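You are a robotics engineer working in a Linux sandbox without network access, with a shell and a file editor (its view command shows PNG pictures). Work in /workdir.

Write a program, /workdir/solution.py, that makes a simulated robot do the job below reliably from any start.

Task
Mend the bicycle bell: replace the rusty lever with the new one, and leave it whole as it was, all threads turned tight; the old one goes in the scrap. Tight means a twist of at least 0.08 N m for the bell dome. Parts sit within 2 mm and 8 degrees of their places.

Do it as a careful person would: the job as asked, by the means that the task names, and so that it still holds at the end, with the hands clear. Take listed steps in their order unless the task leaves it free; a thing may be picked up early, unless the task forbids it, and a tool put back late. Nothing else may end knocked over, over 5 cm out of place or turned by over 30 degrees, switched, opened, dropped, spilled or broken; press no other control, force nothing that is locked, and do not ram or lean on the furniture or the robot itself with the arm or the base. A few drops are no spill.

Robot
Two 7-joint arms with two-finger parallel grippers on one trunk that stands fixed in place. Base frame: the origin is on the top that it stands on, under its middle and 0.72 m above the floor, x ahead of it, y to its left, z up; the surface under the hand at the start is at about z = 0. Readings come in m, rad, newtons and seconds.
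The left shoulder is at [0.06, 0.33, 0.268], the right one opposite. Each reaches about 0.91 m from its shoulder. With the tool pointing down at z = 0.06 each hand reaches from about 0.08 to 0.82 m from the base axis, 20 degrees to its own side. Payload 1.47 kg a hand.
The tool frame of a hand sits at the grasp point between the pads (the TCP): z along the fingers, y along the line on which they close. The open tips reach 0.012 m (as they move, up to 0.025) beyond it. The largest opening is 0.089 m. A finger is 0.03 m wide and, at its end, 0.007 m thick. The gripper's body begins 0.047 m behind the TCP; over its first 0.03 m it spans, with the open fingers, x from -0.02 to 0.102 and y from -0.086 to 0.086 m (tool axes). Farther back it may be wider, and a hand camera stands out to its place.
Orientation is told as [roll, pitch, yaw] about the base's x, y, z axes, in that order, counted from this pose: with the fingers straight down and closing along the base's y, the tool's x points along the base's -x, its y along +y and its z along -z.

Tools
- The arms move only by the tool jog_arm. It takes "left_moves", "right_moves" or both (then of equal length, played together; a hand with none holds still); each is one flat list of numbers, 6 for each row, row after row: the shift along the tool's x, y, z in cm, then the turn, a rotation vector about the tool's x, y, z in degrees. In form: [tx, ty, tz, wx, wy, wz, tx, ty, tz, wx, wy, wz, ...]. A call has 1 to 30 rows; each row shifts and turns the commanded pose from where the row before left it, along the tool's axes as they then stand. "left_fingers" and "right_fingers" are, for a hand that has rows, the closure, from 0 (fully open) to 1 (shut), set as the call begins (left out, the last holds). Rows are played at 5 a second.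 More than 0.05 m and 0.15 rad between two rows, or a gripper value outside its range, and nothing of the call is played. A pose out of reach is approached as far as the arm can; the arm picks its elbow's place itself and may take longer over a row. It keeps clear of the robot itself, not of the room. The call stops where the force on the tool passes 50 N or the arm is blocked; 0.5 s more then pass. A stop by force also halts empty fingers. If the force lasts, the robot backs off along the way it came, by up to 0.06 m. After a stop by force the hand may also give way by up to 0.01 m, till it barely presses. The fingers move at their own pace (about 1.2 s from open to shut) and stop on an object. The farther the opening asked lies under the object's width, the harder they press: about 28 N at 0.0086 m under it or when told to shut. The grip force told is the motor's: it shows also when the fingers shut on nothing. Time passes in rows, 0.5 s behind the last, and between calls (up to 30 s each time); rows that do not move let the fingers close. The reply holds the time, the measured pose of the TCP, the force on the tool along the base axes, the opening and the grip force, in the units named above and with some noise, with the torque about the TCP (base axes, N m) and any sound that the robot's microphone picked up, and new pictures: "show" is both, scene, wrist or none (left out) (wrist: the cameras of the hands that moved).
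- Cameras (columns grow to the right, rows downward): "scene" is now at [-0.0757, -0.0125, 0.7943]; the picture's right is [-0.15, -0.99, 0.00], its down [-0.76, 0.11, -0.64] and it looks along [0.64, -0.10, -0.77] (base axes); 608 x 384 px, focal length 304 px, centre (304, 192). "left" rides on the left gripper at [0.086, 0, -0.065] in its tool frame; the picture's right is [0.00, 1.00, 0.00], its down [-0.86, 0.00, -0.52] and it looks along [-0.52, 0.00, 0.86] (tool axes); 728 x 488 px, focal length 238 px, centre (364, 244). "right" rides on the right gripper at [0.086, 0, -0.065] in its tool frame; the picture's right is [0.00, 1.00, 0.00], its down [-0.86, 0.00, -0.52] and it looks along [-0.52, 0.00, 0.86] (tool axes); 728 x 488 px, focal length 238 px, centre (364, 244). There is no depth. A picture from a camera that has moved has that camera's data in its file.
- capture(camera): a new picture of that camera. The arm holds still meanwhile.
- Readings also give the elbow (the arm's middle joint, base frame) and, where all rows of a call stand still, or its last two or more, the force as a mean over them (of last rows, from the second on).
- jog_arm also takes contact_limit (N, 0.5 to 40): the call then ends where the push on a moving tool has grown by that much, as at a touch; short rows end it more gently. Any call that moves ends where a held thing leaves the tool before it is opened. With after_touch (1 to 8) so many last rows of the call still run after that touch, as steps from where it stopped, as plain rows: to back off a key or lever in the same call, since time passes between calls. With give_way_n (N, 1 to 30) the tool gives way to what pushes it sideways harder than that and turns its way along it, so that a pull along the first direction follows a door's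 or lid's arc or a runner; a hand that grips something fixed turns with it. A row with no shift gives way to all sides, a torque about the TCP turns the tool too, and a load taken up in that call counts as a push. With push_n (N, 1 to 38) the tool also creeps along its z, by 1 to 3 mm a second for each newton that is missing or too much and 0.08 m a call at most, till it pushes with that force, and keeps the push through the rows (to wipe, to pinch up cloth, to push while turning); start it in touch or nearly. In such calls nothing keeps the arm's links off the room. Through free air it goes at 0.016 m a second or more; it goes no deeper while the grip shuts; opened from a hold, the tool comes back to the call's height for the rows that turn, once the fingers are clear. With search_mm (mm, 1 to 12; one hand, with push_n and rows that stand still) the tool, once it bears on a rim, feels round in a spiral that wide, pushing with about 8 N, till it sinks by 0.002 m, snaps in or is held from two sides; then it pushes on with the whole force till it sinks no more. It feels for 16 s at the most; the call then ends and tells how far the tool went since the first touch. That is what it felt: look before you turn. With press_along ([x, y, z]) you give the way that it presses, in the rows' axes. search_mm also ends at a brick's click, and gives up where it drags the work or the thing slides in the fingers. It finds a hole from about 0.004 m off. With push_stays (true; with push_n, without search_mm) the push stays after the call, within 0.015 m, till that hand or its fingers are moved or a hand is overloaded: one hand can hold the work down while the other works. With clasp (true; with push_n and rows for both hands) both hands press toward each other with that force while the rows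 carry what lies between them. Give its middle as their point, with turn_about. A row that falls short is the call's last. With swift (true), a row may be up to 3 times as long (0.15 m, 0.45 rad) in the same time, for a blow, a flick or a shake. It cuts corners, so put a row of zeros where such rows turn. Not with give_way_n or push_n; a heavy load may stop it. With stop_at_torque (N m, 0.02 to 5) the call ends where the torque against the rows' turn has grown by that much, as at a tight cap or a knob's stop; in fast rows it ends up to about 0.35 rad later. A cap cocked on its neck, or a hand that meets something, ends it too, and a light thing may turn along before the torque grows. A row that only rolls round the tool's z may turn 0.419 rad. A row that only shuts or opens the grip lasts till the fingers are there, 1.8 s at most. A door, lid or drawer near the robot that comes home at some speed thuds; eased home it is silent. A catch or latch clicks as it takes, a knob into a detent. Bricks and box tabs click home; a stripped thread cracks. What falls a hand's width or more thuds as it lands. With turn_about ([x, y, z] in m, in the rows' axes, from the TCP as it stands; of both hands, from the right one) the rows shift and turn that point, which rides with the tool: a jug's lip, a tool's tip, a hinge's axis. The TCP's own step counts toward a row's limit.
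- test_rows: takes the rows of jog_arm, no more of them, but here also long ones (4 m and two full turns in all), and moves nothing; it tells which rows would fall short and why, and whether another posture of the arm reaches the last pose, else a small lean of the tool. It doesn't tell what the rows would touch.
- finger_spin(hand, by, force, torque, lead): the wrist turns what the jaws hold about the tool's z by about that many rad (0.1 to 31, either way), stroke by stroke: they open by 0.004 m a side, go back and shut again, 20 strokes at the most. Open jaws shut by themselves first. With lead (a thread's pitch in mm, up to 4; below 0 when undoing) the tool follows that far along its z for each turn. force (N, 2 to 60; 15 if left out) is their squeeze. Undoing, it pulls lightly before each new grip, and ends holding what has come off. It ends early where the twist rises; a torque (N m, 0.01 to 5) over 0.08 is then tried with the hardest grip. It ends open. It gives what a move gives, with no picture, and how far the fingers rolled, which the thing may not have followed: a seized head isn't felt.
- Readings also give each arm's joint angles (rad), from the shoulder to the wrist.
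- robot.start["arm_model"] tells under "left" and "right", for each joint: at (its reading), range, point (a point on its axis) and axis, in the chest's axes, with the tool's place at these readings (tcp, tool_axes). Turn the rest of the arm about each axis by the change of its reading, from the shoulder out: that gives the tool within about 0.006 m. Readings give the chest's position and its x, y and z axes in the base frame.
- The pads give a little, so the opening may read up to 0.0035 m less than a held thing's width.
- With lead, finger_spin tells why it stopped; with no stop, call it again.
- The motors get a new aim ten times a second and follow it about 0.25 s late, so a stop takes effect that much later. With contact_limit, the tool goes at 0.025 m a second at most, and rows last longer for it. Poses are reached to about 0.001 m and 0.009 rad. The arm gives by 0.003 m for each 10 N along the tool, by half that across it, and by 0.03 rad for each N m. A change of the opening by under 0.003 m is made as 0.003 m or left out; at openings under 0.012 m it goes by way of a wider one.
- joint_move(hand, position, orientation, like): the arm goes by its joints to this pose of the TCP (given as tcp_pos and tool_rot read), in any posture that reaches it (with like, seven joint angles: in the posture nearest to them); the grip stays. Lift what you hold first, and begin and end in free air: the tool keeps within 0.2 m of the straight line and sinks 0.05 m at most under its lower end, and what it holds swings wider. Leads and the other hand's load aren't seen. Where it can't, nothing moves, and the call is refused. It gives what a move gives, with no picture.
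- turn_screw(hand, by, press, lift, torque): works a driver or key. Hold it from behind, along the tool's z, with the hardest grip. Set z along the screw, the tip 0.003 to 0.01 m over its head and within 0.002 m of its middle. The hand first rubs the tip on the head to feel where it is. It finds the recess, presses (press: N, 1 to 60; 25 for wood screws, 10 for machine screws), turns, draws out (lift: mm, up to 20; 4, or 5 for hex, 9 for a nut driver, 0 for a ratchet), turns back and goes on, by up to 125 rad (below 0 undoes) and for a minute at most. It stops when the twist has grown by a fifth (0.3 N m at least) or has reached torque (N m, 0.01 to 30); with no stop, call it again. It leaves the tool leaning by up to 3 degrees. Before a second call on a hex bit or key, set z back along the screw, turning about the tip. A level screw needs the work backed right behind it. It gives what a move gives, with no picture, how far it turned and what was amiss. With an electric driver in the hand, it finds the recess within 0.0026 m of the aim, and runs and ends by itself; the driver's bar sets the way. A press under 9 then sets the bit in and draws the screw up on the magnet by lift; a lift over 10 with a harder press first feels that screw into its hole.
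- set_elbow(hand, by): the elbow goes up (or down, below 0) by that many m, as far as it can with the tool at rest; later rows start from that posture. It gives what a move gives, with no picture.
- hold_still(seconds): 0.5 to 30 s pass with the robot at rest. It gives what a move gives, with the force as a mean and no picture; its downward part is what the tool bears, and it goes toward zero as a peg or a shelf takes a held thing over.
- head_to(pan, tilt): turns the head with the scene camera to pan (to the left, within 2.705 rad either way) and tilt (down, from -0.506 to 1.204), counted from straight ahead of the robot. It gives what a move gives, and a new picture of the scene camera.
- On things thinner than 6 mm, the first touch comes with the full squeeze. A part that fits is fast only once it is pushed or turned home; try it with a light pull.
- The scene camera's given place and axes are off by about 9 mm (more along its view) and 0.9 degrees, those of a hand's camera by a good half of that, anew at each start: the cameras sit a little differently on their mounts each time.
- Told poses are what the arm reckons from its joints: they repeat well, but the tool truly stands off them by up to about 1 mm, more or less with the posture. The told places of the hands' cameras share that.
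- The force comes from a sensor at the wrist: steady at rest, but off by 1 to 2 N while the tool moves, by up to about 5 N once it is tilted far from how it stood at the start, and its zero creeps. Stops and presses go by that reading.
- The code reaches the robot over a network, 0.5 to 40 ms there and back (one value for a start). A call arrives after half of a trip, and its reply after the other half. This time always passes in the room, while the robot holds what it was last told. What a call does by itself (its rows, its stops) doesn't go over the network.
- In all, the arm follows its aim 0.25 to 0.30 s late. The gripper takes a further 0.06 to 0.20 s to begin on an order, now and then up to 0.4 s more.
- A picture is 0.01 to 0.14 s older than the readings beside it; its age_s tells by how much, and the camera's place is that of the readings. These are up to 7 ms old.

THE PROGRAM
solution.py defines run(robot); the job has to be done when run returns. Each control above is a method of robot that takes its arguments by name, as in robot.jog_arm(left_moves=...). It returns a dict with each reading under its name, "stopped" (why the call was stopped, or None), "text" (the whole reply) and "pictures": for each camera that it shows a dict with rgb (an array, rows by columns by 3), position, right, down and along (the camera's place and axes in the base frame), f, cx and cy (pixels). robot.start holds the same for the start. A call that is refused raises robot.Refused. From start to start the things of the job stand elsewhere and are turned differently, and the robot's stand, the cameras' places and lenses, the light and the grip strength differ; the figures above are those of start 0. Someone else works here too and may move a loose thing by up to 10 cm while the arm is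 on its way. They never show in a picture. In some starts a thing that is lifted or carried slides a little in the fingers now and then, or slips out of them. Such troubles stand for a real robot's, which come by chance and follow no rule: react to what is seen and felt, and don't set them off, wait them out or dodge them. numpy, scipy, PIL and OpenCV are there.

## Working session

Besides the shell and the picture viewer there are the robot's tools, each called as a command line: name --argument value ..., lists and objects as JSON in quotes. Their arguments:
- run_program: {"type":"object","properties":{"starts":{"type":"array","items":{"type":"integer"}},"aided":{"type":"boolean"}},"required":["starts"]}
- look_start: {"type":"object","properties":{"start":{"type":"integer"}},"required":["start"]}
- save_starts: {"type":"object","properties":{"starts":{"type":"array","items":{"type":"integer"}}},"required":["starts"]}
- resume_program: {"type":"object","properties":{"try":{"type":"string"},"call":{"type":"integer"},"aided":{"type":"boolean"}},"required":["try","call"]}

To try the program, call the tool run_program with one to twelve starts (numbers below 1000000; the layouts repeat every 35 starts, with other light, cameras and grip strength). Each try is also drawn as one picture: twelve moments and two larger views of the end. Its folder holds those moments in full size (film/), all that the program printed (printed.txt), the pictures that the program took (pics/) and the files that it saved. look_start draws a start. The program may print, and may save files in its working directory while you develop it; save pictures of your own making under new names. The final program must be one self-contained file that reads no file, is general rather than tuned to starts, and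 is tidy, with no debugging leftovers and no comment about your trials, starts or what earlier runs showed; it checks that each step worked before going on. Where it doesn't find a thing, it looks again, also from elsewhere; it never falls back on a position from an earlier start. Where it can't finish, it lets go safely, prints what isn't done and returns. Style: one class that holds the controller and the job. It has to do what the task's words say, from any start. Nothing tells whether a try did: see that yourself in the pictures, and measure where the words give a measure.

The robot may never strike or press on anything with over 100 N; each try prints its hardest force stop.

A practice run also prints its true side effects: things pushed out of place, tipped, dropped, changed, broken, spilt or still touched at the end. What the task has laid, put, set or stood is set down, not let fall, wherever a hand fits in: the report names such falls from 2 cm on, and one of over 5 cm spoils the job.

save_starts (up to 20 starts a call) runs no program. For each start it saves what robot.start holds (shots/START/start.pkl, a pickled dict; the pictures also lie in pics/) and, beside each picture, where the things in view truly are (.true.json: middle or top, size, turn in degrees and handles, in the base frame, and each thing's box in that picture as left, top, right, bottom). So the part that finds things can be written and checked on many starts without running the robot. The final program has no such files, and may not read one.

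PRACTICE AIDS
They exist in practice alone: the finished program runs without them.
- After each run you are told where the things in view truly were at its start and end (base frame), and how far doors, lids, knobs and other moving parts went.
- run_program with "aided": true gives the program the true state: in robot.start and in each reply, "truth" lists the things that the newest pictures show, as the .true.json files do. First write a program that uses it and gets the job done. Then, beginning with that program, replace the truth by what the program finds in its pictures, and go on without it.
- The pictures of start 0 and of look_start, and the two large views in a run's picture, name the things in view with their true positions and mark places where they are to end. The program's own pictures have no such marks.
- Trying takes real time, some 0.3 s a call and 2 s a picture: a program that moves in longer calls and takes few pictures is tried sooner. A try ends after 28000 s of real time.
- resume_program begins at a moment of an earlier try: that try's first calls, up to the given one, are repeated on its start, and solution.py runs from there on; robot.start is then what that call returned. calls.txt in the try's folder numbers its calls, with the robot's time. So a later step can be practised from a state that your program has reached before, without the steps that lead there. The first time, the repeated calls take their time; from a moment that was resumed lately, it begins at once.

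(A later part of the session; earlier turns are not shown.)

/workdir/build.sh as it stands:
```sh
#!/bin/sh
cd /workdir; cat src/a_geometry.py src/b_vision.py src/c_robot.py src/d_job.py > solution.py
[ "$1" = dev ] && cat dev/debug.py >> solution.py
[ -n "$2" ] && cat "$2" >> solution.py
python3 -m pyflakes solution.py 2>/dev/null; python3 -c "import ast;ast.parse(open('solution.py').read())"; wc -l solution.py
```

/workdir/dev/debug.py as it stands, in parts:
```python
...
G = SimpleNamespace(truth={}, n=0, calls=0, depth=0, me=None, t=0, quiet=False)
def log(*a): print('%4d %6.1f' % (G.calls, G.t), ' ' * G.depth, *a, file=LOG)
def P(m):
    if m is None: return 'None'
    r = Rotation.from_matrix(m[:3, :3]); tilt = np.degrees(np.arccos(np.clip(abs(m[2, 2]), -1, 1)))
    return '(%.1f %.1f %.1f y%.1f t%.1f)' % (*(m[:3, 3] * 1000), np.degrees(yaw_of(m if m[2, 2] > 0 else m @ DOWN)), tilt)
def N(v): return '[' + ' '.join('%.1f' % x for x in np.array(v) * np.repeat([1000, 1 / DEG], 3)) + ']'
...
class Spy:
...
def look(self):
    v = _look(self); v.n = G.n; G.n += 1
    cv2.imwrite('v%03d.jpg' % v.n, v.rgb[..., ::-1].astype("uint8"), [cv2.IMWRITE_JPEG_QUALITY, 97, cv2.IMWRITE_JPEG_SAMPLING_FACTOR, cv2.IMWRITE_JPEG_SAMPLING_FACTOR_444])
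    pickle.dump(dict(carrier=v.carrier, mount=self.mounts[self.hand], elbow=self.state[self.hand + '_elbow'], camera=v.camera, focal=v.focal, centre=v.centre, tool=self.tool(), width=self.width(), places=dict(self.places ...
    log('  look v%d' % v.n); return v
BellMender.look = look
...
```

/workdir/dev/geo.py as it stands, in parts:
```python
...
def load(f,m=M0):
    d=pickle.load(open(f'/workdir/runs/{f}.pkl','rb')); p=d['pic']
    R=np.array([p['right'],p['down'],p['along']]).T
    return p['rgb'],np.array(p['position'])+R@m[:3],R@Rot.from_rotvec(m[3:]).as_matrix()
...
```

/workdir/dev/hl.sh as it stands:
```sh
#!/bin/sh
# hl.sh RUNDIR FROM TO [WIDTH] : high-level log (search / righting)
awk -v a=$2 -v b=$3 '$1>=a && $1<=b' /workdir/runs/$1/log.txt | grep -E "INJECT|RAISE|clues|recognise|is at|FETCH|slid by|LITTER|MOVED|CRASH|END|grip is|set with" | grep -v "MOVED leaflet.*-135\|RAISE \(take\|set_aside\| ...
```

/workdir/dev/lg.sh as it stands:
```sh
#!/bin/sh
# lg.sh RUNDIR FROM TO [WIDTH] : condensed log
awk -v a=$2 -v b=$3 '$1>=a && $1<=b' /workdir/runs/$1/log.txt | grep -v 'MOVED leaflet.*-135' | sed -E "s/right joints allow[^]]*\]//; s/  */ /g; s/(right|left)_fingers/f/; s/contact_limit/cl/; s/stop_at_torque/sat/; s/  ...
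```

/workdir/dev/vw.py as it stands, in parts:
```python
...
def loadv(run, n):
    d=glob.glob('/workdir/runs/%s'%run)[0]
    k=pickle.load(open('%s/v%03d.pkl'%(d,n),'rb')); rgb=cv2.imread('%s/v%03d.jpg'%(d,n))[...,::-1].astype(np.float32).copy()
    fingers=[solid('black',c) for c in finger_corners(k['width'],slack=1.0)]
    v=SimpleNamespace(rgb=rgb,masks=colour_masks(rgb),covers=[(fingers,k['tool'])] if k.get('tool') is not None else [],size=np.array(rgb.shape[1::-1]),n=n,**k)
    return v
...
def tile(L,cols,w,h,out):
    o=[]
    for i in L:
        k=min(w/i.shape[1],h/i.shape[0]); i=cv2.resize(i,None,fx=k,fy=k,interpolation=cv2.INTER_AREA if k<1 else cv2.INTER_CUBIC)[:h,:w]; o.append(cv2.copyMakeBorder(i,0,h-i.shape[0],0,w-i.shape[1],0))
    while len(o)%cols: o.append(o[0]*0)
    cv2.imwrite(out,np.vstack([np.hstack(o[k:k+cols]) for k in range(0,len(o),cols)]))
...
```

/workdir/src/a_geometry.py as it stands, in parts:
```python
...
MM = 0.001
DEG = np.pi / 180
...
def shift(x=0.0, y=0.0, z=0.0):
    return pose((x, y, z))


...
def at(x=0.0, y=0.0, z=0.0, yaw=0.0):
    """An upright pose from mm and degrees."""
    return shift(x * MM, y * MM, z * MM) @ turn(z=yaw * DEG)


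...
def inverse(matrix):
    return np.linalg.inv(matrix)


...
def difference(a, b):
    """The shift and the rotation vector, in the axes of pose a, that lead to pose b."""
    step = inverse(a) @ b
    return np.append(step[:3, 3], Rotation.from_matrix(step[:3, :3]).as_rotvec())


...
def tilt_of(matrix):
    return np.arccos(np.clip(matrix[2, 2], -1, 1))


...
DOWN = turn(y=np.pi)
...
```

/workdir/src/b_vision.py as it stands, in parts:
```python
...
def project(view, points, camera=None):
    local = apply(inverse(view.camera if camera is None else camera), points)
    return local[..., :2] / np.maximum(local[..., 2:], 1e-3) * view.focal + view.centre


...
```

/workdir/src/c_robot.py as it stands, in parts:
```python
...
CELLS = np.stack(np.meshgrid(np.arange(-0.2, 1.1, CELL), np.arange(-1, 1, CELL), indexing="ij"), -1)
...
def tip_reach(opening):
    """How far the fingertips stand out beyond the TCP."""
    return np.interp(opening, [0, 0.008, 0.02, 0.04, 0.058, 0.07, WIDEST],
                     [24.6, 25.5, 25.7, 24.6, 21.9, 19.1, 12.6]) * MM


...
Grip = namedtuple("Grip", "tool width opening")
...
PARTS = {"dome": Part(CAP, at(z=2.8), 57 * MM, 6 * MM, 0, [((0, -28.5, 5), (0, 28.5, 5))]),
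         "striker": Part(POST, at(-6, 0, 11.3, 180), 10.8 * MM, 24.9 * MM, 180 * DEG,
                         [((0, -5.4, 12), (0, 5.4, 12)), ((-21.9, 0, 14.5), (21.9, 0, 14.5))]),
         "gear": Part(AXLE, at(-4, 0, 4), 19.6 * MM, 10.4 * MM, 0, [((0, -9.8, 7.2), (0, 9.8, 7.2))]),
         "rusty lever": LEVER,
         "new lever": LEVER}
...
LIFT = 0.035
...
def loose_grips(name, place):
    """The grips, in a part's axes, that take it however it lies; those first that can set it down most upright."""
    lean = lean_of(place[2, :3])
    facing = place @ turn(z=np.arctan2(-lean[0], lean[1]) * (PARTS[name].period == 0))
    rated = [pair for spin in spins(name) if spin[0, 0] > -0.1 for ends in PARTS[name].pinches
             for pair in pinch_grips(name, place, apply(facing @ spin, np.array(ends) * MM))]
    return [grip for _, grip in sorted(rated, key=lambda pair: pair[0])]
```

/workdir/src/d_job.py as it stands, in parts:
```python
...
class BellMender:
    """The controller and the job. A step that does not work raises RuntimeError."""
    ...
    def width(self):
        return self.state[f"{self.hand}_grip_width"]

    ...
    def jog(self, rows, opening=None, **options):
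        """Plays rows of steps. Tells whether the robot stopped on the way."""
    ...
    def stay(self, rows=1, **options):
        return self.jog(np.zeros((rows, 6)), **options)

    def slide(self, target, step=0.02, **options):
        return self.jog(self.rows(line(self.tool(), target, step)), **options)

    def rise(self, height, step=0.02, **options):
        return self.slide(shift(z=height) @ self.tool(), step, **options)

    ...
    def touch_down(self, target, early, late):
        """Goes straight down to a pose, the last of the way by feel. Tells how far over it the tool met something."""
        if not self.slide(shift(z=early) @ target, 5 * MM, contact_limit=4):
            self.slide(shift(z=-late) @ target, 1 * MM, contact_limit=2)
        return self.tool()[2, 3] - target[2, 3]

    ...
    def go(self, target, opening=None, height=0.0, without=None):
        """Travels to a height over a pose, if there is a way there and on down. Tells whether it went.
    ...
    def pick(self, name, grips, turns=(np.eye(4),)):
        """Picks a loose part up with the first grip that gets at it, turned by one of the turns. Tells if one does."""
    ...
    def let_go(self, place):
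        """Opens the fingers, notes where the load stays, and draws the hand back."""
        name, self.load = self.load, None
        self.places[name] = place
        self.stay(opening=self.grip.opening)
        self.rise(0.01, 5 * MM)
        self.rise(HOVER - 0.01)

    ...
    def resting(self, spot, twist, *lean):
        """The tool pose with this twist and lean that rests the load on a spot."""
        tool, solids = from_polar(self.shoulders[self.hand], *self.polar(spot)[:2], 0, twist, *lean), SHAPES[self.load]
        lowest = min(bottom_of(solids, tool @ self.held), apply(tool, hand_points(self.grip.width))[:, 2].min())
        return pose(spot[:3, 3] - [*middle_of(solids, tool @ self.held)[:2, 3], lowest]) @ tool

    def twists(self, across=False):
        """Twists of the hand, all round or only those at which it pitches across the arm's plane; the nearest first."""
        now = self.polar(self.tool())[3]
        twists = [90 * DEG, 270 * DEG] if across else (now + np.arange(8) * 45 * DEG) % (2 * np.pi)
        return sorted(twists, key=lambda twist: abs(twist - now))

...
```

```bash
cd /workdir; echo "== 3"; sh dev/hl.sh 027_start3 0 2000 170 | head -50; echo "== 10"; sh dev/hl.sh 027_start10 0 2000 170 | head -50
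```

```text
== 3
45 clues tray 0.95(289 -562 -0 y90 t0) 0.12(601 -26 -0 y40 t0) 0.11(236 -445 -0 y80 t0) TRUE [0.29,-0.56,0.012] y-90 t0
45 clues new lever 0.73(349 -123 -0 y-160 t0) 0.38(207 -866 -0 y90 t0) 0.29(212 -701 -0 y-170 t0) TRUE [0.344,-0.133,0.007] y-54 t0
93 MOVED bell dome [0.28,-0,0.086] -89 0 -> [0.28,-0,0.09] -89 0
97 slid by [-0 0 2 0 -0 0] TRUE [0.38,-0,0.049] y-92 t0
116 INJECT striker (316 -332 100 y-98 t0)
117 MOVED striker [0.316,-0.333,0.11] -98 0 -> [0.334,-0.241,0.009] 91 180
119 RAISE reach_spot the striker slipped out of the fingers
142 clues striker 0.68(334 -241 18 y90 t0) 0.26(50 -695 2 y-30 t38) 0.25(557 -705 18 y0 t0) TRUE [0.334,-0.241,0.009] y91 t180
157 recognise [17,18,19,20] 0.91 (334 -241 18 y91 t0)
157 is at (334 -241 18 y91 t0) tilt 180 mid (334 -241 8 y0 t0) False TRUE [0.334,-0.241,0.009] y91 t180
157 FETCH striker
172 MOVED striker [0.399,-0.198,0.021] 111 81 -> [0.389,-0.171,0.01] 111 36
190 clues striker 0.65(386 -167 -0 y120 t0) 0.48(275 -354 18 y0 t0) 0.42(-260 -219 18 y0 t0) TRUE [0.389,-0.171,0.01] y111 t36
205 recognise [27,28,29,30] 0.80 (390 -176 2 y111 t35)
205 is at (390 -176 2 y-68 t35) tilt 36 mid (387 -168 15 y0 t0) False TRUE [0.389,-0.171,0.01] y111 t36
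205 FETCH striker
248 INJECT gear (276 -315 100 y78 t0)
249 MOVED double gear [0.277,-0.315,0.107] -89 0 -> [0.374,-0.238,0.02] -96 117
250 MOVED double gear [0.374,-0.238,0.02] -96 117 -> [0.445,-0.201,0.007] 91 46
251 RAISE reach_spot the gear slipped out of the fingers
274 clues gear 0.86(440 -200 2 y180 t43) 0.68(287 -358 2 y60 t43) 0.63(271 -241 10 y30 t90) TRUE [0.445,-0.201,0.007] y91 t46
289 recognise [42,43,44,45] 0.88 (440 -200 2 y172 t43)
289 is at (440 -200 2 y86 t43) tilt 43 mid (445 -201 7 y0 t0) False TRUE [0.445,-0.201,0.007] y91 t46
289 FETCH gear
326 clues gear 0.84(448 -198 2 y30 t43) 0.74(223 -389 10 y-120 t90) 0.67(285 -319 10 y30 t90) TRUE [0.445,-0.201,0.007] y91 t46
341 recognise [53,54,55,56] 0.85 (440 -200 2 y168 t43)
341 is at (440 -200 2 y85 t43) tilt 43 mid (445 -201 8 y0 t0) False TRUE [0.445,-0.201,0.007] y91 t46
341 FETCH gear
378 clues gear 0.89(440 -201 2 y180 t43) 0.75(223 -389 10 y-120 t90) 0.65(273 -328 10 y-150 t90) TRUE [0.445,-0.201,0.007] y91 t46
393 recognise [64,65,66,67] 0.94 (440 -200 2 y166 t43)
393 is at (440 -200 2 y84 t43) tilt 43 mid (445 -201 8 y0 t0) False TRUE [0.445,-0.201,0.007] y91 t46
393 FETCH gear
430 clues gear 0.90(438 -202 10 y180 t90) 0.76(224 -389 10 y-120 t90) 0.67(273 -326 10 y-150 t90) TRUE [0.445,-0.201,0.007] y91 t46
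445 recognise [75,76,77,78] 0.89 (440 -200 2 y168 t43)
445 is at (440 -200 2 y85 t43) tilt 43 mid (445 -201 8 y0 t0) False TRUE [0.445,-0.201,0.007] y91 t46
445 FETCH gear
482 clues gear 0.88(438 -202 10 y180 t90) 0.76(223 -390 10 y-120 t90) 0.65(273 -328 10 y180 t90) TRUE [0.445,-0.201,0.007] y91 t46
497 recognise [86,87,88,89] 0.88 (440 -200 2 y168 t43)
497 is at (440 -200 2 y84 t43) tilt 43 mid (445 -201 8 y0 t0) False TRUE [0.445,-0.201,0.007] y91 t46
497 FETCH gear
534 clues gear 0.90(444 -200 11 y0 t0) 0.76(231 -376 10 y60 t90) 0.64(273 -327 10 y-150 t90) TRUE [0.445,-0.201,0.007] y91 t46
549 recognise [97,98,99,100] 0.87 (440 -200 2 y169 t43)
549 is at (440 -200 2 y85 t43) tilt 43 mid (445 -201 8 y0 t0) False TRUE [0.445,-0.201,0.007] y91 t46
549 FETCH gear
586 clues gear 0.91(441 -201 2 y180 t43) 0.75(229 -376 10 y60 t90) 0.64(284 -321 10 y30 t90) TRUE [0.445,-0.201,0.007] y91 t46
597 recognise [108,109,110] 0.91 (440 -200 2 y165 t43)
597 is at (440 -200 2 y83 t43) tilt 43 mid (445 -201 8 y0 t0) False TRUE [0.445,-0.201,0.007] y91 t46
597 FETCH gear
634 clues gear 0.89(451 -201 10 y0 t90) 0.73(223 -389 10 y-120 t90) 0.64(276 -320 2 y-30 t43) TRUE [0.445,-0.201,0.007] y91 t46
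649 recognise [118,119,120,121] 0.88 (440 -200 2 y168 t43)
== 10
40 clues tray 0.92(810 -58 0 y0 t0) 0.33(786 -113 0 y150 t0) 0.28(720 -99 0 y30 t0) TRUE [0.81,-0.06,0.012] y0 t0
40 clues new lever 0.72(529 38 0 y-170 t0) 0.35(263 -429 0 y30 t0) 0.33(950 -53 0 y-80 t0) TRUE [0.522,0.028,0.007] y-62 t0
90 MOVED bell dome [0.55,-0.07,0.086] 2 0 -> [0.55,-0.07,0.09] 2 0
93 INJECT dome (549 -96 110 y-142 t0)
94 MOVED bell dome [0.55,-0.097,0.125] -31 0 -> [0.592,-0.291,0.017] -28 2
94 MOVED rusty lever [0.544,-0.098,0.073] 0 0 -> [0.542,-0.098,0.073] -8 0
95 MOVED bell dome [0.592,-0.291,0.017] -28 2 -> [0.595,-0.295,0.013] -21 0
96 RAISE reach_spot the dome slipped out of the fingers
117 clues dome 0.84(596 -294 0 y0 t0) 0.21(796 -47 0 y0 t0) 0.15(506 488 25 y0 t0) TRUE [0.595,-0.295,0.013] y-21 t0
132 recognise [13,14,15,16] 0.86 (595 -294 0 y-1 t0)
132 is at (595 -294 0 y-156 t0) tilt 1 mid (595 -294 13 y0 t0) False TRUE [0.595,-0.295,0.013] y-21 t0
175 INJECT rusty lever (784 -49 112 y-120 t22)
176 MOVED rusty lever [0.783,-0.061,0.118] -15 22 -> [0.849,-0.042,0.025] -38 33
177 MOVED rusty lever [0.849,-0.042,0.025] -38 33 -> [0.834,-0.032,0.015] 49 90
178 RAISE reach_tray the rusty lever slipped out of the fingers
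199 clues rusty lever 0.51(837 -26 22 y-160 t90) 0.45(805 -61 5 y60 t90) 0.35(659 640 7 y120 t16) TRUE [0.834,-0.032,0.015] y49 t90
215 recognise [28,29,30,31] 0.27 (799 -60 9 y49 t90)
230 recognise [32,33,34,35] 0.05 (542 -83 66 y-115 t0)
244 clues rusty lever 0.52(827 -29 22 y-160 t90) 0.18(426 171 0 y90 t0) 0.15(512 161 0 y-60 t0) TRUE [0.834,-0.032,0.015] y49 t90
258 clues rusty lever 0.43(847 -28 7 y30 t16) 0.31(609 534 7 y120 t16) 0.23(594 473 22 y-40 t90) TRUE [0.834,-0.032,0.015] y49 t90
273 clues rusty lever 0.47(801 -36 5 y-0 t90) 0.29(669 428 0 y0 t0) 0.29(835 -67 7 y-60 t16) TRUE [0.834,-0.032,0.015] y49 t90
287 clues rusty lever 0.57(825 -40 22 y169 t90) 0.27(674 388 5 y-90 t90) 0.23(433 163 0 y90 t0) TRUE [0.834,-0.032,0.015] y49 t90
301 clues rusty lever 0.17(430 172 0 y90 t0) 0.14(393 215 7 y180 t16) 0.10(619 -70 0 y-90 t0) TRUE [0.834,-0.032,0.015] y49 t90
301 RAISE search the rusty lever was not found
322 clues rusty lever 0.51(823 -41 7 y-150 t16) 0.35(656 634 7 y120 t16) 0.30(465 589 0 y90 t0) TRUE [0.834,-0.032,0.015] y49 t90
338 recognise [60,61,62,63] 0.26 (799 -60 9 y49 t90)
353 recognise [64,65,66,67] 0.06 (541 -80 66 y-112 t0)
367 clues rusty lever 0.50(828 -30 22 y-160 t90) 0.18(427 170 0 y90 t0) 0.14(507 139 5 y90 t90) TRUE [0.834,-0.032,0.015] y49 t90
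381 clues rusty lever 0.45(820 -31 22 y-130 t90) 0.30(607 527 7 y120 t16) 0.23(585 456 22 y-10 t90) TRUE [0.834,-0.032,0.015] y49 t90
396 clues rusty lever 0.45(797 -37 5 y-0 t90) 0.41(733 502 22 y-130 t90) 0.29(669 427 0 y0 t0) TRUE [0.834,-0.032,0.015] y49 t90
410 clues rusty lever 0.57(826 -40 22 y169 t90) 0.27(675 389 5 y-90 t90) 0.23(433 163 0 y90 t0) TRUE [0.834,-0.032,0.015] y49 t90
424 clues rusty lever 0.19(432 171 0 y90 t0) 0.15(399 195 5 y60 t90) 0.02(594 149 0 y60 t0) TRUE [0.834,-0.032,0.015] y49 t90
424 RAISE search the rusty lever was not found
446 clues rusty lever 0.51(839 -26 22 y-160 t90) 0.45(804 -62 5 y60 t90) 0.35(657 650 7 y120 t16) TRUE [0.834,-0.032,0.015] y49 t90
462 recognise [92,93,94,95] 0.27 (799 -60 9 y49 t90)
477 recognise [96,97,98,99] 0.05 (542 -83 66 y-116 t0)
491 clues rusty lever 0.19(425 174 0 y90 t0) 0.17(517 124 22 y79 t90) 0.15(801 247 0 y-150 t0) TRUE [0.834,-0.032,0.015] y49 t90
505 clues rusty lever 0.47(825 -40 22 y-160 t90) 0.30(600 507 7 y150 t16) 0.21(445 251 0 y-120 t0) TRUE [0.834,-0.032,0.015] y49 t90
520 clues rusty lever 0.43(798 -37 5 y-0 t90) 0.22(438 163 -0 y90 t0) 0.04(880 185 0 y150 t0) TRUE [0.834,-0.032,0.015] y49 t90
534 clues rusty lever 0.57(823 -39 22 y169 t90) 0.26(674 393 5 y-90 t90) 0.22(433 163 0 y90 t0) TRUE [0.834,-0.032,0.015] y49 t90
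548 clues rusty lever 0.17(432 168 0 y90 t0) 0.15(404 219 7 y180 t16) 0.09(576 -96 0 y60 t0) TRUE [0.834,-0.032,0.015] y49 t90
548 RAISE search the rusty lever was not found
569 clues rusty lever 0.52(822 -41 7 y-150 t16) 0.34(654 626 7 y120 t16) 0.30(459 621 7 y120 t16) TRUE [0.834,-0.032,0.015] y49 t90
585 recognise [124,125,126,127] 0.31 (799 -60 9 y48 t90)
600 recognise [128,129,130,131] 0.05 (541 -83 66 y-114 t0)
614 clues rusty lever 0.50(826 -31 22 y-160 t90) 0.18(432 170 0 y90 t0) 0.15(822 362 0 y180 t0) TRUE [0.834,-0.032,0.015] y49 t90
628 clues rusty lever 0.47(848 -28 7 y30 t16) 0.35(810 -54 22 y19 t90) 0.31(609 533 7 y120 t16) TRUE [0.834,-0.032,0.015] y49 t90
643 clues rusty lever 0.47(800 -37 4 y-0 t90) 0.29(645 389 22 y-10 t90) 0.29(836 -68 7 y-60 t16) TRUE [0.834,-0.032,0.015] y49 t90
657 clues rusty lever 0.57(823 -40 22 y169 t90) 0.27(672 391 5 y-90 t90) 0.22(957 296 0 y180 t0) TRUE [0.834,-0.032,0.015] y49 t90
671 clues rusty lever 0.33(825 -33 22 y-160 t90) 0.17(430 172 -0 y90 t0) 0.16(397 201 7 y-150 t16) TRUE [0.834,-0.032,0.015] y49 t90
```

```bash
cd /workdir; echo "== 6"; sh dev/hl.sh 027_start6 0 2000 170 | head -70
```

```text
== 6
41 clues tray 0.92(688 458 -0 y40 t0) 0.44(666 400 -0 y80 t0) 0.13(32 289 -0 y10 t0) TRUE [0.686,0.46,0.012] y45 t0
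41 clues new lever 0.72(633 156 -0 y-130 t0) 0.28(517 507 -0 y-100 t0) 0.16(394 328 -0 y130 t0) TRUE [0.632,0.147,0.007] y-18 t0
89 MOVED bell dome [0.509,0.269,0.086] 48 0 -> [0.509,0.269,0.09] 48 0
92 INJECT dome (535 188 111 y-74 t0)
93 MOVED bell dome [0.535,0.189,0.125] 39 0 -> [0.541,0.187,0.013] 42 0
95 RAISE reach_spot the dome slipped out of the fingers
116 clues dome 0.80(540 185 -0 y0 t0) 0.22(651 478 -0 y0 t0) 0.17(279 329 25 y0 t0) TRUE [0.541,0.187,0.013] y42 t0
131 recognise [13,14,15,16] 0.96 (540 186 -0 y-4 t0)
131 is at (540 186 -0 y-76 t0) tilt 0 mid (540 186 12 y0 t0) False TRUE [0.541,0.187,0.013] y42 t0
157 INJECT gear (540 400 101 y-132 t0)
158 MOVED double gear [0.541,0.401,0.108] 60 1 -> [0.48,0.422,0.007] 35 162
160 RAISE reach_spot the gear slipped out of the fingers
181 clues gear 0.75(533 179 2 y30 t43) 0.66(445 192 2 y0 t43) 0.65(458 254 10 y-30 t90) TRUE [0.48,0.422,0.007] y35 t164
196 recognise [25,26,27,28] 0.11 (510 187 12 y15 t0)
211 recognise [29,30,31,32] 0.00 None
226 recognise [33,34,35,36] 0.16 (454 245 2 y23 t43)
241 recognise [37,38,39,40] 0.25 (484 241 12 y-0 t0)
256 recognise [41,42,43,44] 0.00 None
271 recognise [45,46,47,48] 0.26 (517 303 16 y-64 t90)
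285 clues gear 0.70(466 242 10 y90 t90) 0.49(484 408 10 y-60 t90) 0.45(-100 546 2 y30 t43) TRUE [0.48,0.422,0.007] y35 t164
300 recognise [53,54,55,56] 0.00 None
315 clues gear 0.83(-79 165 10 y-90 t90) 0.47(1019 249 2 y150 t43) 0.45(510 221 10 y-90 t90) TRUE [0.48,0.422,0.007] y35 t164
323 recognise [] 0.00 None
323 recognise [] 0.00 None
338 recognise [61,62,63,64] 0.61 (525 186 10 y22 t90)
338 is at (525 186 10 y-67 t90) tilt 90 mid (519 184 10 y0 t0) False TRUE [0.48,0.422,0.007] y35 t164
338 FETCH gear
377 clues gear 0.72(459 243 2 y90 t43) 0.67(532 328 2 y180 t43) 0.64(519 911 2 y-30 t43) TRUE [0.48,0.422,0.007] y35 t164
392 recognise [73,74,75,76] 0.11 (485 229 17 y0 t0)
408 recognise [77,78,79,80] 0.56 (556 320 10 y117 t90)
408 is at (556 320 10 y27 t90) tilt 90 mid (559 315 10 y0 t0) False TRUE [0.48,0.422,0.007] y35 t164
408 FETCH gear
447 clues gear 0.63(441 186 2 y60 t43) 0.58(476 215 2 y30 t43) 0.51(489 284 10 y120 t90) TRUE [0.48,0.422,0.007] y35 t164
462 recognise [89,90,91,92] 0.00 None
477 recognise [93,94,95,96] 0.32 (459 230 17 y0 t0)
492 recognise [97,98,99,100] 0.53 (457 236 12 y0 t0)
507 recognise [101,102,103,104] 0.42 (554 311 2 y-167 t43)
521 clues gear 0.78(461 232 10 y-150 t90) 0.48(484 407 10 y-60 t90) 0.47(-97 542 2 y0 t43) TRUE [0.48,0.422,0.007] y35 t164
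536 recognise [109,110,111,112] 0.00 None
542 RAISE inspect the hand did not get to where it was sent
542 RAISE search the hand did not get to where it was sent
544 MOVED leaflet [0.042,0.593,0.133] -124 0 -> [0.049,0.593,0.133] -126 0
548 MOVED leaflet [0.049,0.593,0.133] -126 0 -> [0.368,0.444,0.133] 55 0
563 clues gear 0.62(455 234 2 y0 t43) 0.62(423 204 2 y60 t43) 0.60(488 283 10 y120 t90) TRUE [0.48,0.422,0.007] y35 t164
578 recognise [117,118,119,120] 0.15 (497 230 2 y121 t43)
593 recognise [121,122,123,124] 0.00 None
608 recognise [125,126,127,128] 0.33 (508 302 12 y12 t0)
624 recognise [129,130,131,132] 0.39 (559 311 12 y29 t0)
639 clues gear 0.73(555 305 10 y30 t90) 0.69(466 243 10 y90 t90) 0.56(522 180 10 y150 t90) TRUE [0.48,0.422,0.007] y35 t164
655 recognise [137,138,139,140] 0.00 None
670 recognise [141,142,143,144] 0.00 None
685 clues gear 0.81(-77 161 10 y-90 t90) 0.49(546 299 10 y-90 t90) 0.45(1019 247 2 y180 t43) TRUE [0.48,0.422,0.007] y35 t164
703 recognise [149,150,151,152] 0.00 None
703 recognise [] 0.00 None
720 clues gear 0.79(466 224 10 y180 t90) 0.64(658 934 2 y-60 t43) 0.61(122 -318 2 y0 t43) TRUE [0.48,0.422,0.007] y35 t164
729 recognise [157,158] 0.00 None
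738 clues gear 0.76(-23 45 10 y120 t90) 0.41(-126 138 2 y0 t43) 0.35(57 122 10 y90 t90) TRUE [0.48,0.422,0.007] y35 t164
746 recognise [] 0.00 None
760 clues gear 0.68(532 178 2 y30 t43) 0.57(460 220 2 y60 t43) 0.55(507 314 10 y90 t90) TRUE [0.48,0.422,0.007] y35 t164
775 recognise [165,166,167,168] 0.35 (476 269 12 y15 t0)
783 recognise [169,170] 0.00 None
783 RAISE search the gear was not found
804 clues gear 0.68(544 302 2 y-150 t43) 0.65(425 200 2 y30 t43) 0.63(454 234 2 y0 t43) TRUE [0.48,0.422,0.007] y35 t164
819 recognise [175,176,177,178] 0.65 (557 313 13 y-118 t44)
819 is at (557 313 13 y157 t44) tilt 44 mid (559 318 18 y0 t0) False TRUE [0.48,0.422,0.007] y35 t164
819 FETCH gear
821 MOVED leaflet [0.368,0.444,0.133] 55 0 -> [0.056,0.635,0.133] -127 0
821 MOVED leaflet [0.056,0.635,0.133] -127 0 -> [0.368,0.444,0.133] 55 0
822 MOVED leaflet [0.368,0.444,0.133] 55 0 -> [0.056,0.635,0.133] -127 0
822 MOVED leaflet [0.056,0.635,0.133] -127 0 -> [0.368,0.444,0.133] 55 0
```

```bash
cd /workdir; ls runs/027_start6 | grep -v "^v[0-9]"; ls runs/027_start6/film | head -3; grep -E "place leaflet|place stand" runs/027_start6/log.txt runs/027_start3/log.txt runs/027_start10/log.txt | cut -c1-200; cat > dev/t1.py <<'E'
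exec(open('/workdir/dev/vw.py').read())
L=[]
for n in (21,22,23,24,49,50,51,52):
    v=loadv('027_start6',n); p=project(v,np.array([.48,.422,.007])); im=v.rgb[...,::-1].astype('uint8').copy()
    cv2.circle(im,tuple(int(x) for x in p),22,(255,0,255),1); L.append(im)
tile(L,4,480,322,'/workdir/view/a.png')
E
python3 dev/t1.py
```

```text
calls.txt
film
film.png
log.txt
pics
printed.txt
solution.py
00_0s.png
01_80s.png
02_209s.png
runs/027_start6/log.txt:  41   66.1   place stand (508.7 268.3 -0.2 y44.9 t0.0) TRUE [0.509, 0.269, 0.084] y45.0 t0
runs/027_start6/log.txt:  41   66.1   place leaflet (384.9 474.1 0.1 y55.3 t0.0) TRUE [0.368, 0.444, 0.133] y55.0 t0
runs/027_start3/log.txt:  45   61.5   place stand (279.6 -299.7 -0.3 y-89.8 t0.0) TRUE [0.28, -0.3, 0.084] y-90.0 t0
runs/027_start3/log.txt:  45   61.5   place leaflet (576.6 -298.6 -0.4 y-81.6 t0.0) TRUE [0.573, -0.303, 0.133] y-82.0 t0
runs/027_start10/log.txt:  40   63.0   place stand (549.8 -70.0 0.0 y-0.0 t0.0) TRUE [0.55, -0.07, 0.084] y0.0 t0
runs/027_start10/log.txt:  40   63.0   place leaflet (637.1 238.1 0.1 y-6.5 t0.0) TRUE [0.638, 0.235, 0.133] y-7.0 t0
```

View /workdir/view/a.png

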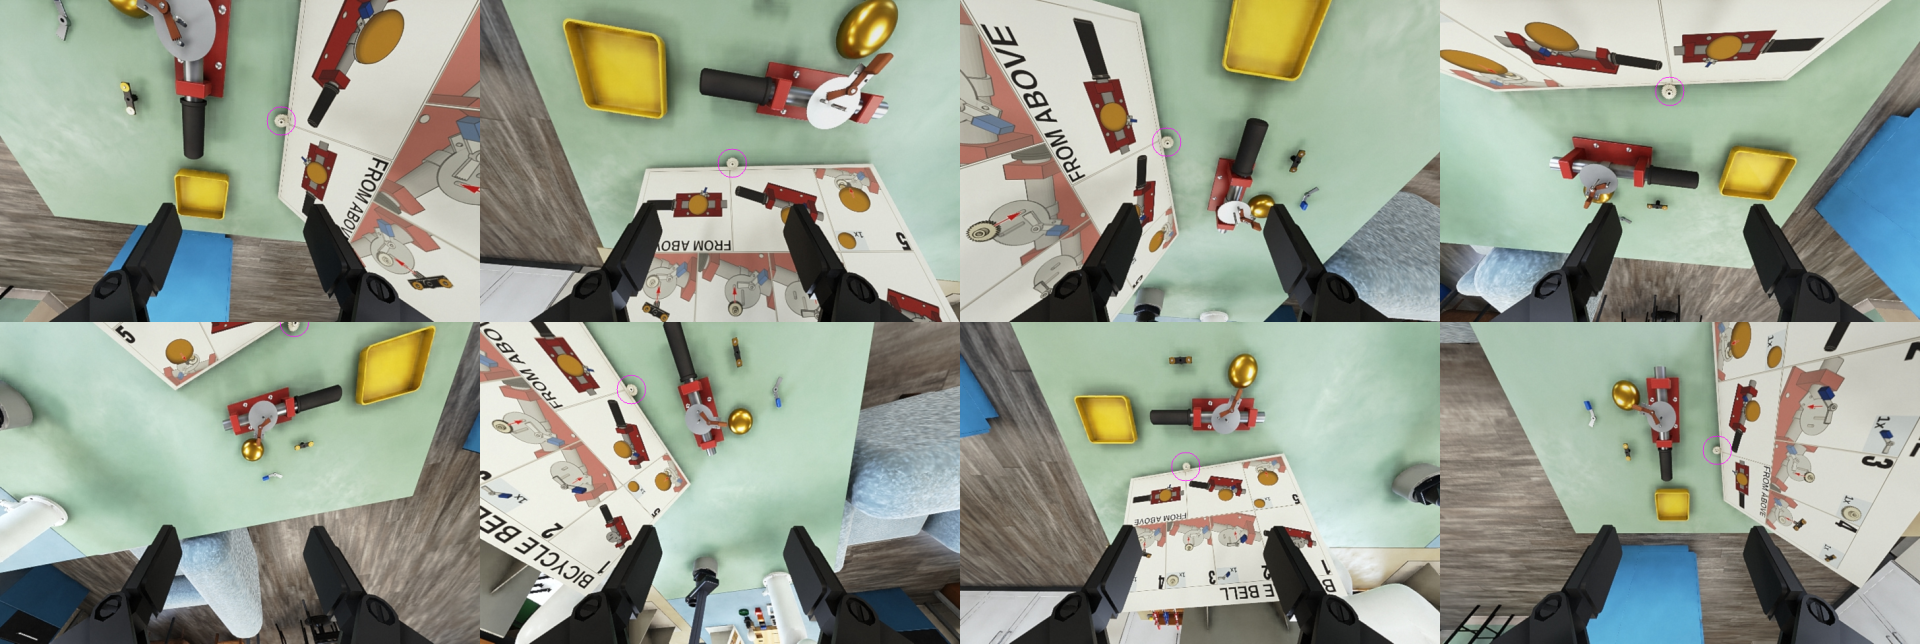

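```bash
cd /workdir; ls dev; sh dev/hl.sh 027_start7 0 260 150; sh dev/lg.sh 027_start7 130 160 200 | grep -v "fit " | head -60
```

```text
ba.py
core.py
d_job_old.py
debug.py
dims.pkl
dims.py
dims2.py
dims3.py
e1.py
geo.py
hl.sh
kin.py
layouts.py
lg.sh
lib.py
mont.py
src_v1
stub.py
t.py
t1.py
t_conf.py
t_gear.py
t_gear2.py
t_gear3.py
t_leaf.py
t_rec.py
t_tray.py
vw.py
x_drop.py
x_gear.py
x_lean.py
x_slip.py
x_survey.py
40 clues tray 0.93(809 -59 -0 y0 t0) 0.30(725 -96 -0 y30 t0) 0.25(786 -127 -0 y160 t0) TRUE [0.81,-0.06,0.012] y0 t0
40 clues new lever 0.76(583 -155 -0 y-110 t0) 0.31(962 -301 -0 y110 t0) 0.31(1186 -90 -0 y-160 t0) TRUE [0.587,-0.165,0.007] y2 t0
92 INJECT dome (550 -69 110 y-109 t0)
93 MOVED bell dome [0.55,-0.07,0.124] 1 0 -> [0.594,0.071,0.033] 149 94
94 MOVED bell dome [0.594,0.071,0.033] 149 94 -> [0.602,0.042,0.014] -142 174
95 RAISE reach_spot the dome slipped out of the fingers
116 clues dome 0.77(607 49 -0 y0 t0) 0.19(825 279 25 y0 t0) 0.15(457 209 25 y0 t0) TRUE [0.601,0.04,0.013] y-137 t180
133 recognise [13,14,15,16] 0.78 (601 40 25 y-6 t0)
133 is at (601 40 25 y-6 t0) tilt 180 mid (601 40 12 y0 t0) False TRUE [0.601,0.04,0.013] y-137 t180
133 FETCH dome
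146 LITTERED
149 LITTERED
152 LITTERED
155 LITTERED
162 MOVED bell dome [0.678,-0.178,0.028] -173 97 -> [0.674,-0.146,0.013] 145 180
176 clues dome 0.75(670 -147 -0 y0 t0) 0.27(474 531 25 y0 t0) 0.02(506 320 -0 y0 t0) TRUE [0.674,-0.146,0.013] y145 t180
191 recognise [26,27,28,29] 0.82 (673 -145 26 y12 t0)
191 is at (673 -145 26 y-59 t0) tilt 180 mid (673 -145 13 y0 t0) False TRUE [0.674,-0.146,0.013] y145 t180
191 FETCH dome
207 MOVED bell dome [0.444,-0.005,0.031] -130 69 -> [0.47,-0.013,0.013] -141 180
225 clues dome 0.78(472 -18 -0 y0 t0) 0.18(730 279 -0 y0 t0) 0.06(563 197 25 y0 t0) TRUE [0.47,-0.013,0.013] y-141 t180
240 recognise [36,37,38,39] 0.85 (469 -12 25 y-3 t0)
240 is at (469 -12 25 y-6 t0) tilt 180 mid (469 -12 12 y0 t0) False TRUE [0.47,-0.013,0.013] y-141 t180
240 FETCH dome
255 MOVED bell dome [0.443,-0.004,0.031] 46 73 -> [0.465,-0.018,0.013] 82 178
 130 186.3 . r 8 {f: 0.0} (606.9 49.5 80.6 y124.9 t0.1) F [-0.8 -0.2 -0.1] Tz 0.01 w88.9 
 131 188.4 . r 8 {f: 0.0} (607.4 48.9 79.2 y79.8 t0.0) F [-0.8 -0.1 -0.2] Tz 0.01 w88.9 
 132 189.6 . r set_e 0 {by: 0.3} (607.5 49.1 80.0 y79.9 t0.0) F [-0.9 -0.1 -0.1] Tz 0.0 w88.9 
 133 189.6 look v16
 133 189.6 recognise [13, 14, 15, 16] 0.78 (601.5 40.1 25.2 y-6.0 t0.0)
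 133 189.6 is at (601.5 40.1 25.2 y-6.0 t0.0) tilt 180 mid (601.5 40.1 12.6 y0.0 t0.0) False TRUE [0.601, 0.04, 0.013] y-137.0 t180
 133 189.6 -> inspect True
 133 189.6 SET_ASIDE dome
 133 189.6 TAKE dome
 133 189.6 FETCH dome
 133 189.6 PICK dome
 135 196.3 . r 15 {f: 0.24} (599.9 46.2 93.7 y169.0 t4.8) F [-0.9 -0.1 0.] Tz 0.0 w67.6 
 136 199.9 . r 15 {f: 0.24} (594.0 44.2 93.6 y-95.2 t10.3) F [-0.8 0.1 -0.1] Tz 0.02 w67.6 
 137 203.4 . r 15 {f: 0.24} (586.2 42.3 93.4 y-6.0 t14.8) F [-1.2 0.3 -0.2] Tz 0.0 w67.6 
 137 203.4 CONFIRM dome
 138 203.4 look v17
 138 203.4 -> confirm True
 138 203.4 CLOSE_ON dome
 139 204.5 . r 2 {f: 0.24} (586.9 41.0 64.0 y-6.2 t14.9) F [-0.8 0.3 -0.2] Tz 0.0 w67.6 
 140 206.6 . r 7 {cl: 4} (587.0 41.9 33.8 y-5.6 t15.3) F [-1. 0.3 -0.1] Tz 0.0 w67.6 
 141 207.9 . r 1 {f: 0.47} (587.2 41.8 34.3 y-5.6 t15.3) F [-0.8 -0.1 -0.2] Tz 0.0 w56.6 
 142 208.8 . r 2 (587.1 41.7 69.2 y-5.6 t15.3) F [-1.1 -0.2 -0.4] Tz 0.01 w56.6 TRUE [0.601, 0.04, 0.048] y-137.0 t180
 142 208.8 -> pick True
 142 208.8 LAY_DOWN
 142 208.8 REACH_SPOT
 144 212.6 . r 15 (511.5 -69.9 155.0 y-34.9 t37.2) F [-1. -0.5 -0.7] Tz -0.08 w56.6 TRUE [0.505, -0.065, 0.131] y-154.0 t127
 145 216.1 . r 14 (427.4 -158.0 85.3 y-64.0 t85.0) F [-1.3 -1.6 -0.1] Tz -0.26 w56.6 TRUE [0.417, -0.137, 0.075] y-144.0 t80
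 146 216.1 look v18
 146 216.1 HAS_SLID
 146 216.1 -> has_slid False
 146 216.1 LITTERED
 146 216.1 REACH_SPOT
 148 218.2 . r 5 (370.9 -93.9 85.2 y-49.6 t84.9) F [-1. -1.7 0.2] Tz -0.27 w56.6 TRUE [0.356, -0.076, 0.075] y-132.0 t80
 149 218.2 look v19
 149 218.2 HAS_SLID
 149 218.2 -> has_slid False
 149 218.2 LITTERED
 149 218.2 REACH_SPOT
 151 221.1 . r 6 (310.0 -175.7 85.6 y-54.8 t84.8) F [-1.1 -1.6 -0.2] Tz -0.26 w56.6 TRUE [0.297, -0.157, 0.076] y-136.0 t80
 152 221.1 look v20
 152 221.1 HAS_SLID
 152 221.1 -> has_slid False
 152 221.1 LITTERED
 152 221.1 REACH_SPOT
 154 224.1 . r 6 (275.2 -91.0 84.9 y-39.3 t85.1) F [-1.1 -1.9 -0.1] Tz -0.31 w56.6 TRUE [0.257, -0.076, 0.075] y-120.0 t80
 155 224.1 look v21
 155 224.1 HAS_SLID
 155 224.1 -> has_slid False
 155 224.1 LITTERED
 155 224.1 REACH_SPOT
 157 229.3 . r 12 (487.0 -93.0 155.4 y-58.2 t76.2) F [-1.5 -1.2 -0.5] Tz -0.26 w56.6 TRUE [0.476, -0.075, 0.142] y-148.0 t89
 158 232.0 . r 11 (682.8 -197.1 81.3 y-76.7 t67.8) F [-1. -1. -0.4] Tz -0.16 w56.6 TRUE [0.678, -0.178, 0.065] y-173.0 t97
 159 232.0 look v22
 160 234.0 . r 7 {cl: 4} (682.9 -196.9 50.6 y-75.6 t68.2) F [-1.5 -1.1 -0.3] Tz -0.22 w56.6 TRUE [0.678, -0.178, 0.034] y-172.0 t97
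```

```bash
cd /workdir; sed -n '236,243p' runs/027_start7/calls.txt | cut -c1-150; sh dev/lg.sh 027_start7 236 241 200 | grep -v "fit "; cat dev/x_gear.py | head -40; cat runs/027_start7/printed.txt | tail -30 | cut -c1-200
```

```text
236 328.0 s capture
237 328.1 s test_rows
238 330.2 s jog_arm
239 332.4 s jog_arm
240 332.4 s capture
241 334.2 s test_rows
242 337.1 s jog_arm
243 337.1 s capture
 236 328.0 look v38
 238 330.2 . r 8 {f: 0.0} (472.5 -18.5 79.8 y-53.2 t0.0) F [-0.7 -0.2 -0.2] Tz 0.01 w88.5 
 239 332.4 . r 8 {f: 0.0} (472.7 -19.0 80.0 y-8.0 t0.2) F [-1.2 -0.1 -0.2] Tz 0.0 w88.5 
 240 332.4 look v39
 240 332.4 recognise [36, 37, 38, 39] 0.85 (469.9 -12.7 25.2 y-3.2 t0.0)
 240 332.4 is at (469.9 -12.7 25.2 y-6.6 t0.0) tilt 180 mid (469.9 -12.7 12.6 y0.0 t0.0) False TRUE [0.47, -0.013, 0.013] y-141.0 t180
 240 332.4 -> inspect True
 240 332.4 FETCH dome
 240 332.4 PICK dome
def run(robot):
    r = Spy(robot); m = BellMender(r); m.set_stand(at(551.5, -69.6, 0.3, -0.2))
    part = PARTS['gear']; seat = m.seats['gear']
    m.slide(shift(z=.06) @ seat @ grip_at(part.tips, part.width).tool, opening=.03)
    m.look(); Y = lambda: G.truth['double gear']['yaw']
    for rel in (11.4, 0, -6, -12, 6, 18, 24, 11.4):
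        y = 11.4 - rel + Y()
        g = grip_at(at(yaw=y) @ at(-6, 0, 4.5), part.width); t = seat @ g.tool
        m.slide(shift(z=.01) @ t, opening=.03); m.slide(t, .005, contact_limit=4)
        o = [Y()]; m.stay(4, opening=.01); o.append(Y()); w = m.width()
        m.rise(.006, .003); o.append(Y()); m.rise(.01, .003); o.append(Y()); m.rise(.03); m.rise(-.03); o.append(Y()); m.stay(10); o.append(Y()); w2 = m.width()
        m.slide(t, .002, contact_limit=3); o.append(Y())
        if m.tool()[2, 3] > t[2, 3] + .001: m.stay(10, push_n=4, give_way_n=1)
        o.append(Y()); m.stay(3, opening=.03); o.append(Y()); m.aims['right'] = m.tool()
        print('rel', rel, 'yaw', np.array(o) - o[0], w, w2)
        g = grip_at(at(yaw=11.4 + Y()) @ at(-6, 0, 4.5), part.width); m.slide(seat @ g.tool); m.stay(4, opening=.01); m.slide(seat @ grip_at(at(yaw=11.4) @ at(-6, 0, 4.5), part.width).tool); m.stay(3, opening=.03)
INJECT dome
Mishap: the dome slipped out of the fingers.
Mishap: the dome cannot be stood upright.
Mishap: the dome cannot be stood upright.
INJECT gear
Mishap: the gear slipped out of the fingers.
Mishap: the gear slipped out of the fingers.
Mishap: the gear slipped out of the fingers.
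Mishap: the striker has slid in the fingers.
Mishap: the striker has slid in the fingers.
INJECT dome
Mishap: the dome slipped out of the fingers.
The bell is mended and the rusty lever is in the scrap.
```

```bash
cd /workdir; cat > dev/x_roll.py <<'E'

def run(robot):
    r = Spy(robot); r.start = dict(robot.start)
    r.start.setdefault('arm_model', {h: dict(point=[0, (0.06, .33 * s, 0)], axis=[(0, 0, 1)]) for h, s in (('left', 1), ('right', -1))})
    r.start.update({k: v for k, v in {'chest position': (0, 0, .268), 'chest axes': np.eye(3)}.items() if k not in r.start})
    if 'right_tcp_pos' not in r.start: r.start.update(r.r.hold_still(seconds=.5))
    m = BellMender(r)
    def T():
        t = G.truth['bell dome']; return t['centre'], t['yaw'], t['tilt']
    def roll(x, y, hold, push, dirn, stepmm=2.0):
        tool = at(x, y, 20.2 - hold + tip_reach(.057) / MM, 0) @ DOWN
        m.slide(shift(z=.03) @ tool, opening=.068); m.slide(tool, .005, contact_limit=4); m.stay(opening=.047)
        print('gripped', m.width(), T())
        for k in range(9):
            s = m.jog([[dirn * stepmm * MM, 0, 0, 0, 0, 0]] * int(10 / stepmm), push_n=push)
            print(k, P(m.tool()), np.round(m.state['right_ft_force'], 1), 'w%.1f' % (1000 * m.width()), T(), m.state['stopped'])
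        m.stay(opening=.068); m.rise(.05); m.stay(3); print('end', T())
    roll(469.9, -12.7, 5, 15, 1)
E
./build.sh dev dev/x_roll.py
```

```text
1659 solution.py
```

resume_program --try "027_start7" --call 239 --aided true

```text
start 7: the program ran to its end; ended at 354 s after 15 calls; force stops 0; side effects: none; picture: runs/028_start7/film.png
truly, at the start (base frame, m): new lever middle [0.587, -0.165, 0.007], turned 2.0 degrees; bell dome middle [0.55, -0.07, 0.084], turned 0.0 degrees; rusty lever middle [0.544, -0.098, 0.073], turned 0.0 degrees; bikebell scrap top [0.81, -0.06, 0.004], turned 0.0 degrees; leaflet middle [0.644, 0.253, 0.133], turned 8.0 degrees
truly, at the end (base frame, m): new lever middle [0.587, -0.165, 0.007], turned 2.0 degrees; bell dome middle [0.394, -0.01, 0.013], turned -135.0 degrees; rusty lever middle [0.544, -0.098, 0.073], turned 0.0 degrees; bikebell scrap top [0.81, -0.06, 0.004], turned 0.0 degrees; leaflet middle [0.644, 0.253, 0.133], turned 8.0 degrees; scrap middle [0.81, -0.06, 0.012], turned 0.0 degrees
gripped 0.0574 ([0.47, -0.013, 0.013], -140.0, 180)
0 (466.3 -10.5 38.7 y-0.1 t0.9) [ 3.  -0.4 13.8] w55.9 ([0.466, -0.011, 0.013], -135.0, 180) None
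1 (458.1 -10.3 37.6 y-0.3 t1.1) [ 4.7 -0.9 13.4] w55.9 ([0.459, -0.01, 0.013], -135.0, 180) None
2 (448.7 -10.2 34.8 y-0.4 t1.1) [ 4.7 -0.9 14.4] w55.9 ([0.45, -0.01, 0.013], -135.0, 179) None
3 (437.8 -10.2 34.5 y-0.3 t1.1) [ 4.4 -0.2 14. ] w55.9 ([0.439, -0.01, 0.013], -135.0, 180) None
4 (428.4 -9.9 34.4 y-0.3 t1.1) [ 5.2  0.2 14.4] w55.9 ([0.43, -0.01, 0.013], -135.0, 180) None
5 (417.3 -10.2 30.8 y-0.2 t1.0) [ 4.6 -0.7 13.3] w55.9 ([0.42, -0.01, 0.013], -135.0, 180) None
6 (405.7 -11.0 25.7 y-0.2 t0.7) [ 2.7 -0.1  9.5] w55.5 ([0.41, -0.011, 0.013], -135.0, 180) None
7 (397.8 -10.5 22.5 y-0.2 t0.9) [ 5.3 -1.  14.3] w55.5 ([0.403, -0.011, 0.013], -135.0, 180) None
8 (389.1 -9.9 22.3 y-0.0 t0.9) [ 6.8 -0.7 15.9] w55.5 ([0.394, -0.01, 0.013], -135.0, 180) None
end ([0.394, -0.01, 0.013], -135.0, 180)
```

```bash
cd /workdir; python3 - <<'E'
s=open('dev/debug.py').read()
s=s.replace("""    log('  look v%d' % v.n); return v""","""    pickle.dump({k: x for k, x in self.__dict__.items() if k not in ('robot', 'state', 'grip')} | {'grip': self.grip and tuple(self.grip), 'state': {k: x for k, x in self.state.items() if k not in ('pictures', 'truth')}}, open('m%04d.pkl' % G.calls, 'wb'))
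    log('  look v%d' % v.n); return v""")
s+='''
def restored(robot, run, call):
    r = Spy(robot); d = pickle.load(open('/workdir/runs/%s/m%04d.pkl' % (run, call), 'rb'))
    m = BellMender.__new__(BellMender); G.me = m; m.__dict__.update(d); m.robot = r; m.grip = d['grip'] and Grip(*d['grip']); G.calls = call
    return m
'''
open('dev/debug.py','w').write(s)
E
cat > dev/x_roll.py <<'E'

def run(robot):
    r = Spy(robot); r.start = pickle.load(open(__import__('glob').glob('/workdir/shots/*/start.pkl')[0], 'rb'))
    m = BellMender(r); m.state = r.r.hold_still(seconds=.5)
    k = pickle.load(open('/workdir/runs/027_start7/v040.pkl', 'rb'))
    m.places, m.seated, m.level, m.mounts = k['places'], k['seated'], k['level'], {'right': k['mount']}
    m.seats = {n: m.places['stand'] @ p.seat for n, p in PARTS.items()}
    m.bare = (np.abs(CELLS[..., 0] - .4) < .2) & (np.abs(CELLS[..., 1] + .15) < .25); m.table_edges = np.array([[0, 0, -1.]])
    def T():
        t = G.truth['bell dome']; return t['centre'], t['yaw'], t['tilt']
    print(m.pick('dome', loose_grips('dome', m.places['dome'])), P(m.tool()), N(difference(np.eye(4), m.held)))
    spot = at(400, -150, 0)
    for tw in m.twists(True):
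        target = m.resting(spot, tw, 0, PITCH * DEG)
        if m.go(target, None, LIFT): break
    else: print('no way'); return
    print('down', m.touch_down(target, 5 * MM, 6 * MM), P(m.tool()), T(), tilt_of(m.tool() @ m.held) / DEG)
    axis = (m.tool() @ m.held)[:3, 2] * [1, 1, 0]; axis /= np.linalg.norm(axis)
    for k in range(6):
        R = inverse(m.tool())[:3, :3]
        m.jog([np.r_[R @ -axis * 1 * MM, 0, 0, 0]] * 5, push_n=PUSH, press_along=(R @ [0, 0, -1]).tolist())
        print(k, P(m.tool()), np.round(m.state['right_ft_force'], 1), 'w%.1f' % (1000 * m.width()), T(), m.state['stopped'])
    m.let_go(m.tool() @ m.held); m.stay(3); print('end', T())
PITCH, PUSH = 64, 8
E
./build.sh dev dev/x_roll.py
```

```text
1671 solution.py
```

resume_program --try "027_start7" --call 239 --aided true

```text
start 7: the program crashed; ended at 342 s after 8 calls; force stops 0; side effects: none; picture: runs/029_start7/film.png
truly, at the start (base frame, m): new lever middle [0.587, -0.165, 0.007], turned 2.0 degrees; bell dome middle [0.55, -0.07, 0.084], turned 0.0 degrees; rusty lever middle [0.544, -0.098, 0.073], turned 0.0 degrees; bikebell scrap top [0.81, -0.06, 0.004], turned 0.0 degrees; leaflet middle [0.644, 0.253, 0.133], turned 8.0 degrees
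truly, at the end (base frame, m): 
Traceback (most recent call last):
  File "solution.py", line 1658, in run
    print(m.pick('dome', loose_grips('dome', m.places['dome'])), P(m.tool()), N(difference(np.eye(4), m.held)))
          ~~~~~~^^^^^^^^^^^^^^^^^^^^^^^^^^^^^^^^^^^^^^^^^^^^^^^
  File "solution.py", line 1620, in g
    o = f(self, *a, **k)
  File "solution.py", line 1198, in pick
    self.rise(LIFT)
    ~~~~~~~~~^^^^^^
  File "solution.py", line 822, in rise
    return self.slide(shift(z=height) @ self.tool(), step, **options)
           ~~~~~~~~~~^^^^^^^^^^^^^^^^^^^^^^^^^^^^^^^^^^^^^^^^^^^^^^^^
  File "solution.py", line 819, in slide
    return self.jog(self.rows(line(self.tool(), target, step)), **options)
           ~~~~~~~~^^^^^^^^^^^^^^^^^^^^^^^^^^^^^^^^^^^^^^^^^^^^^^^^^^^^^^^
  File "solution.py", line 810, in jog
    self.note(self.robot.jog_arm(**self.moves(rows[first:first + 30]), **options))
    ~~~~~~~~~^^^^^^^^^^^^^^^^^^^^^^^^^^^^^^^^^^^^^^^^^^^^^^^^^^^^^^^^^^^^^^^^^^^^^
  File "solution.py", line 794, in note
    raise RuntimeError(f"the {name} slipped out of the fingers")
RuntimeError: the dome slipped out of the fingers
```

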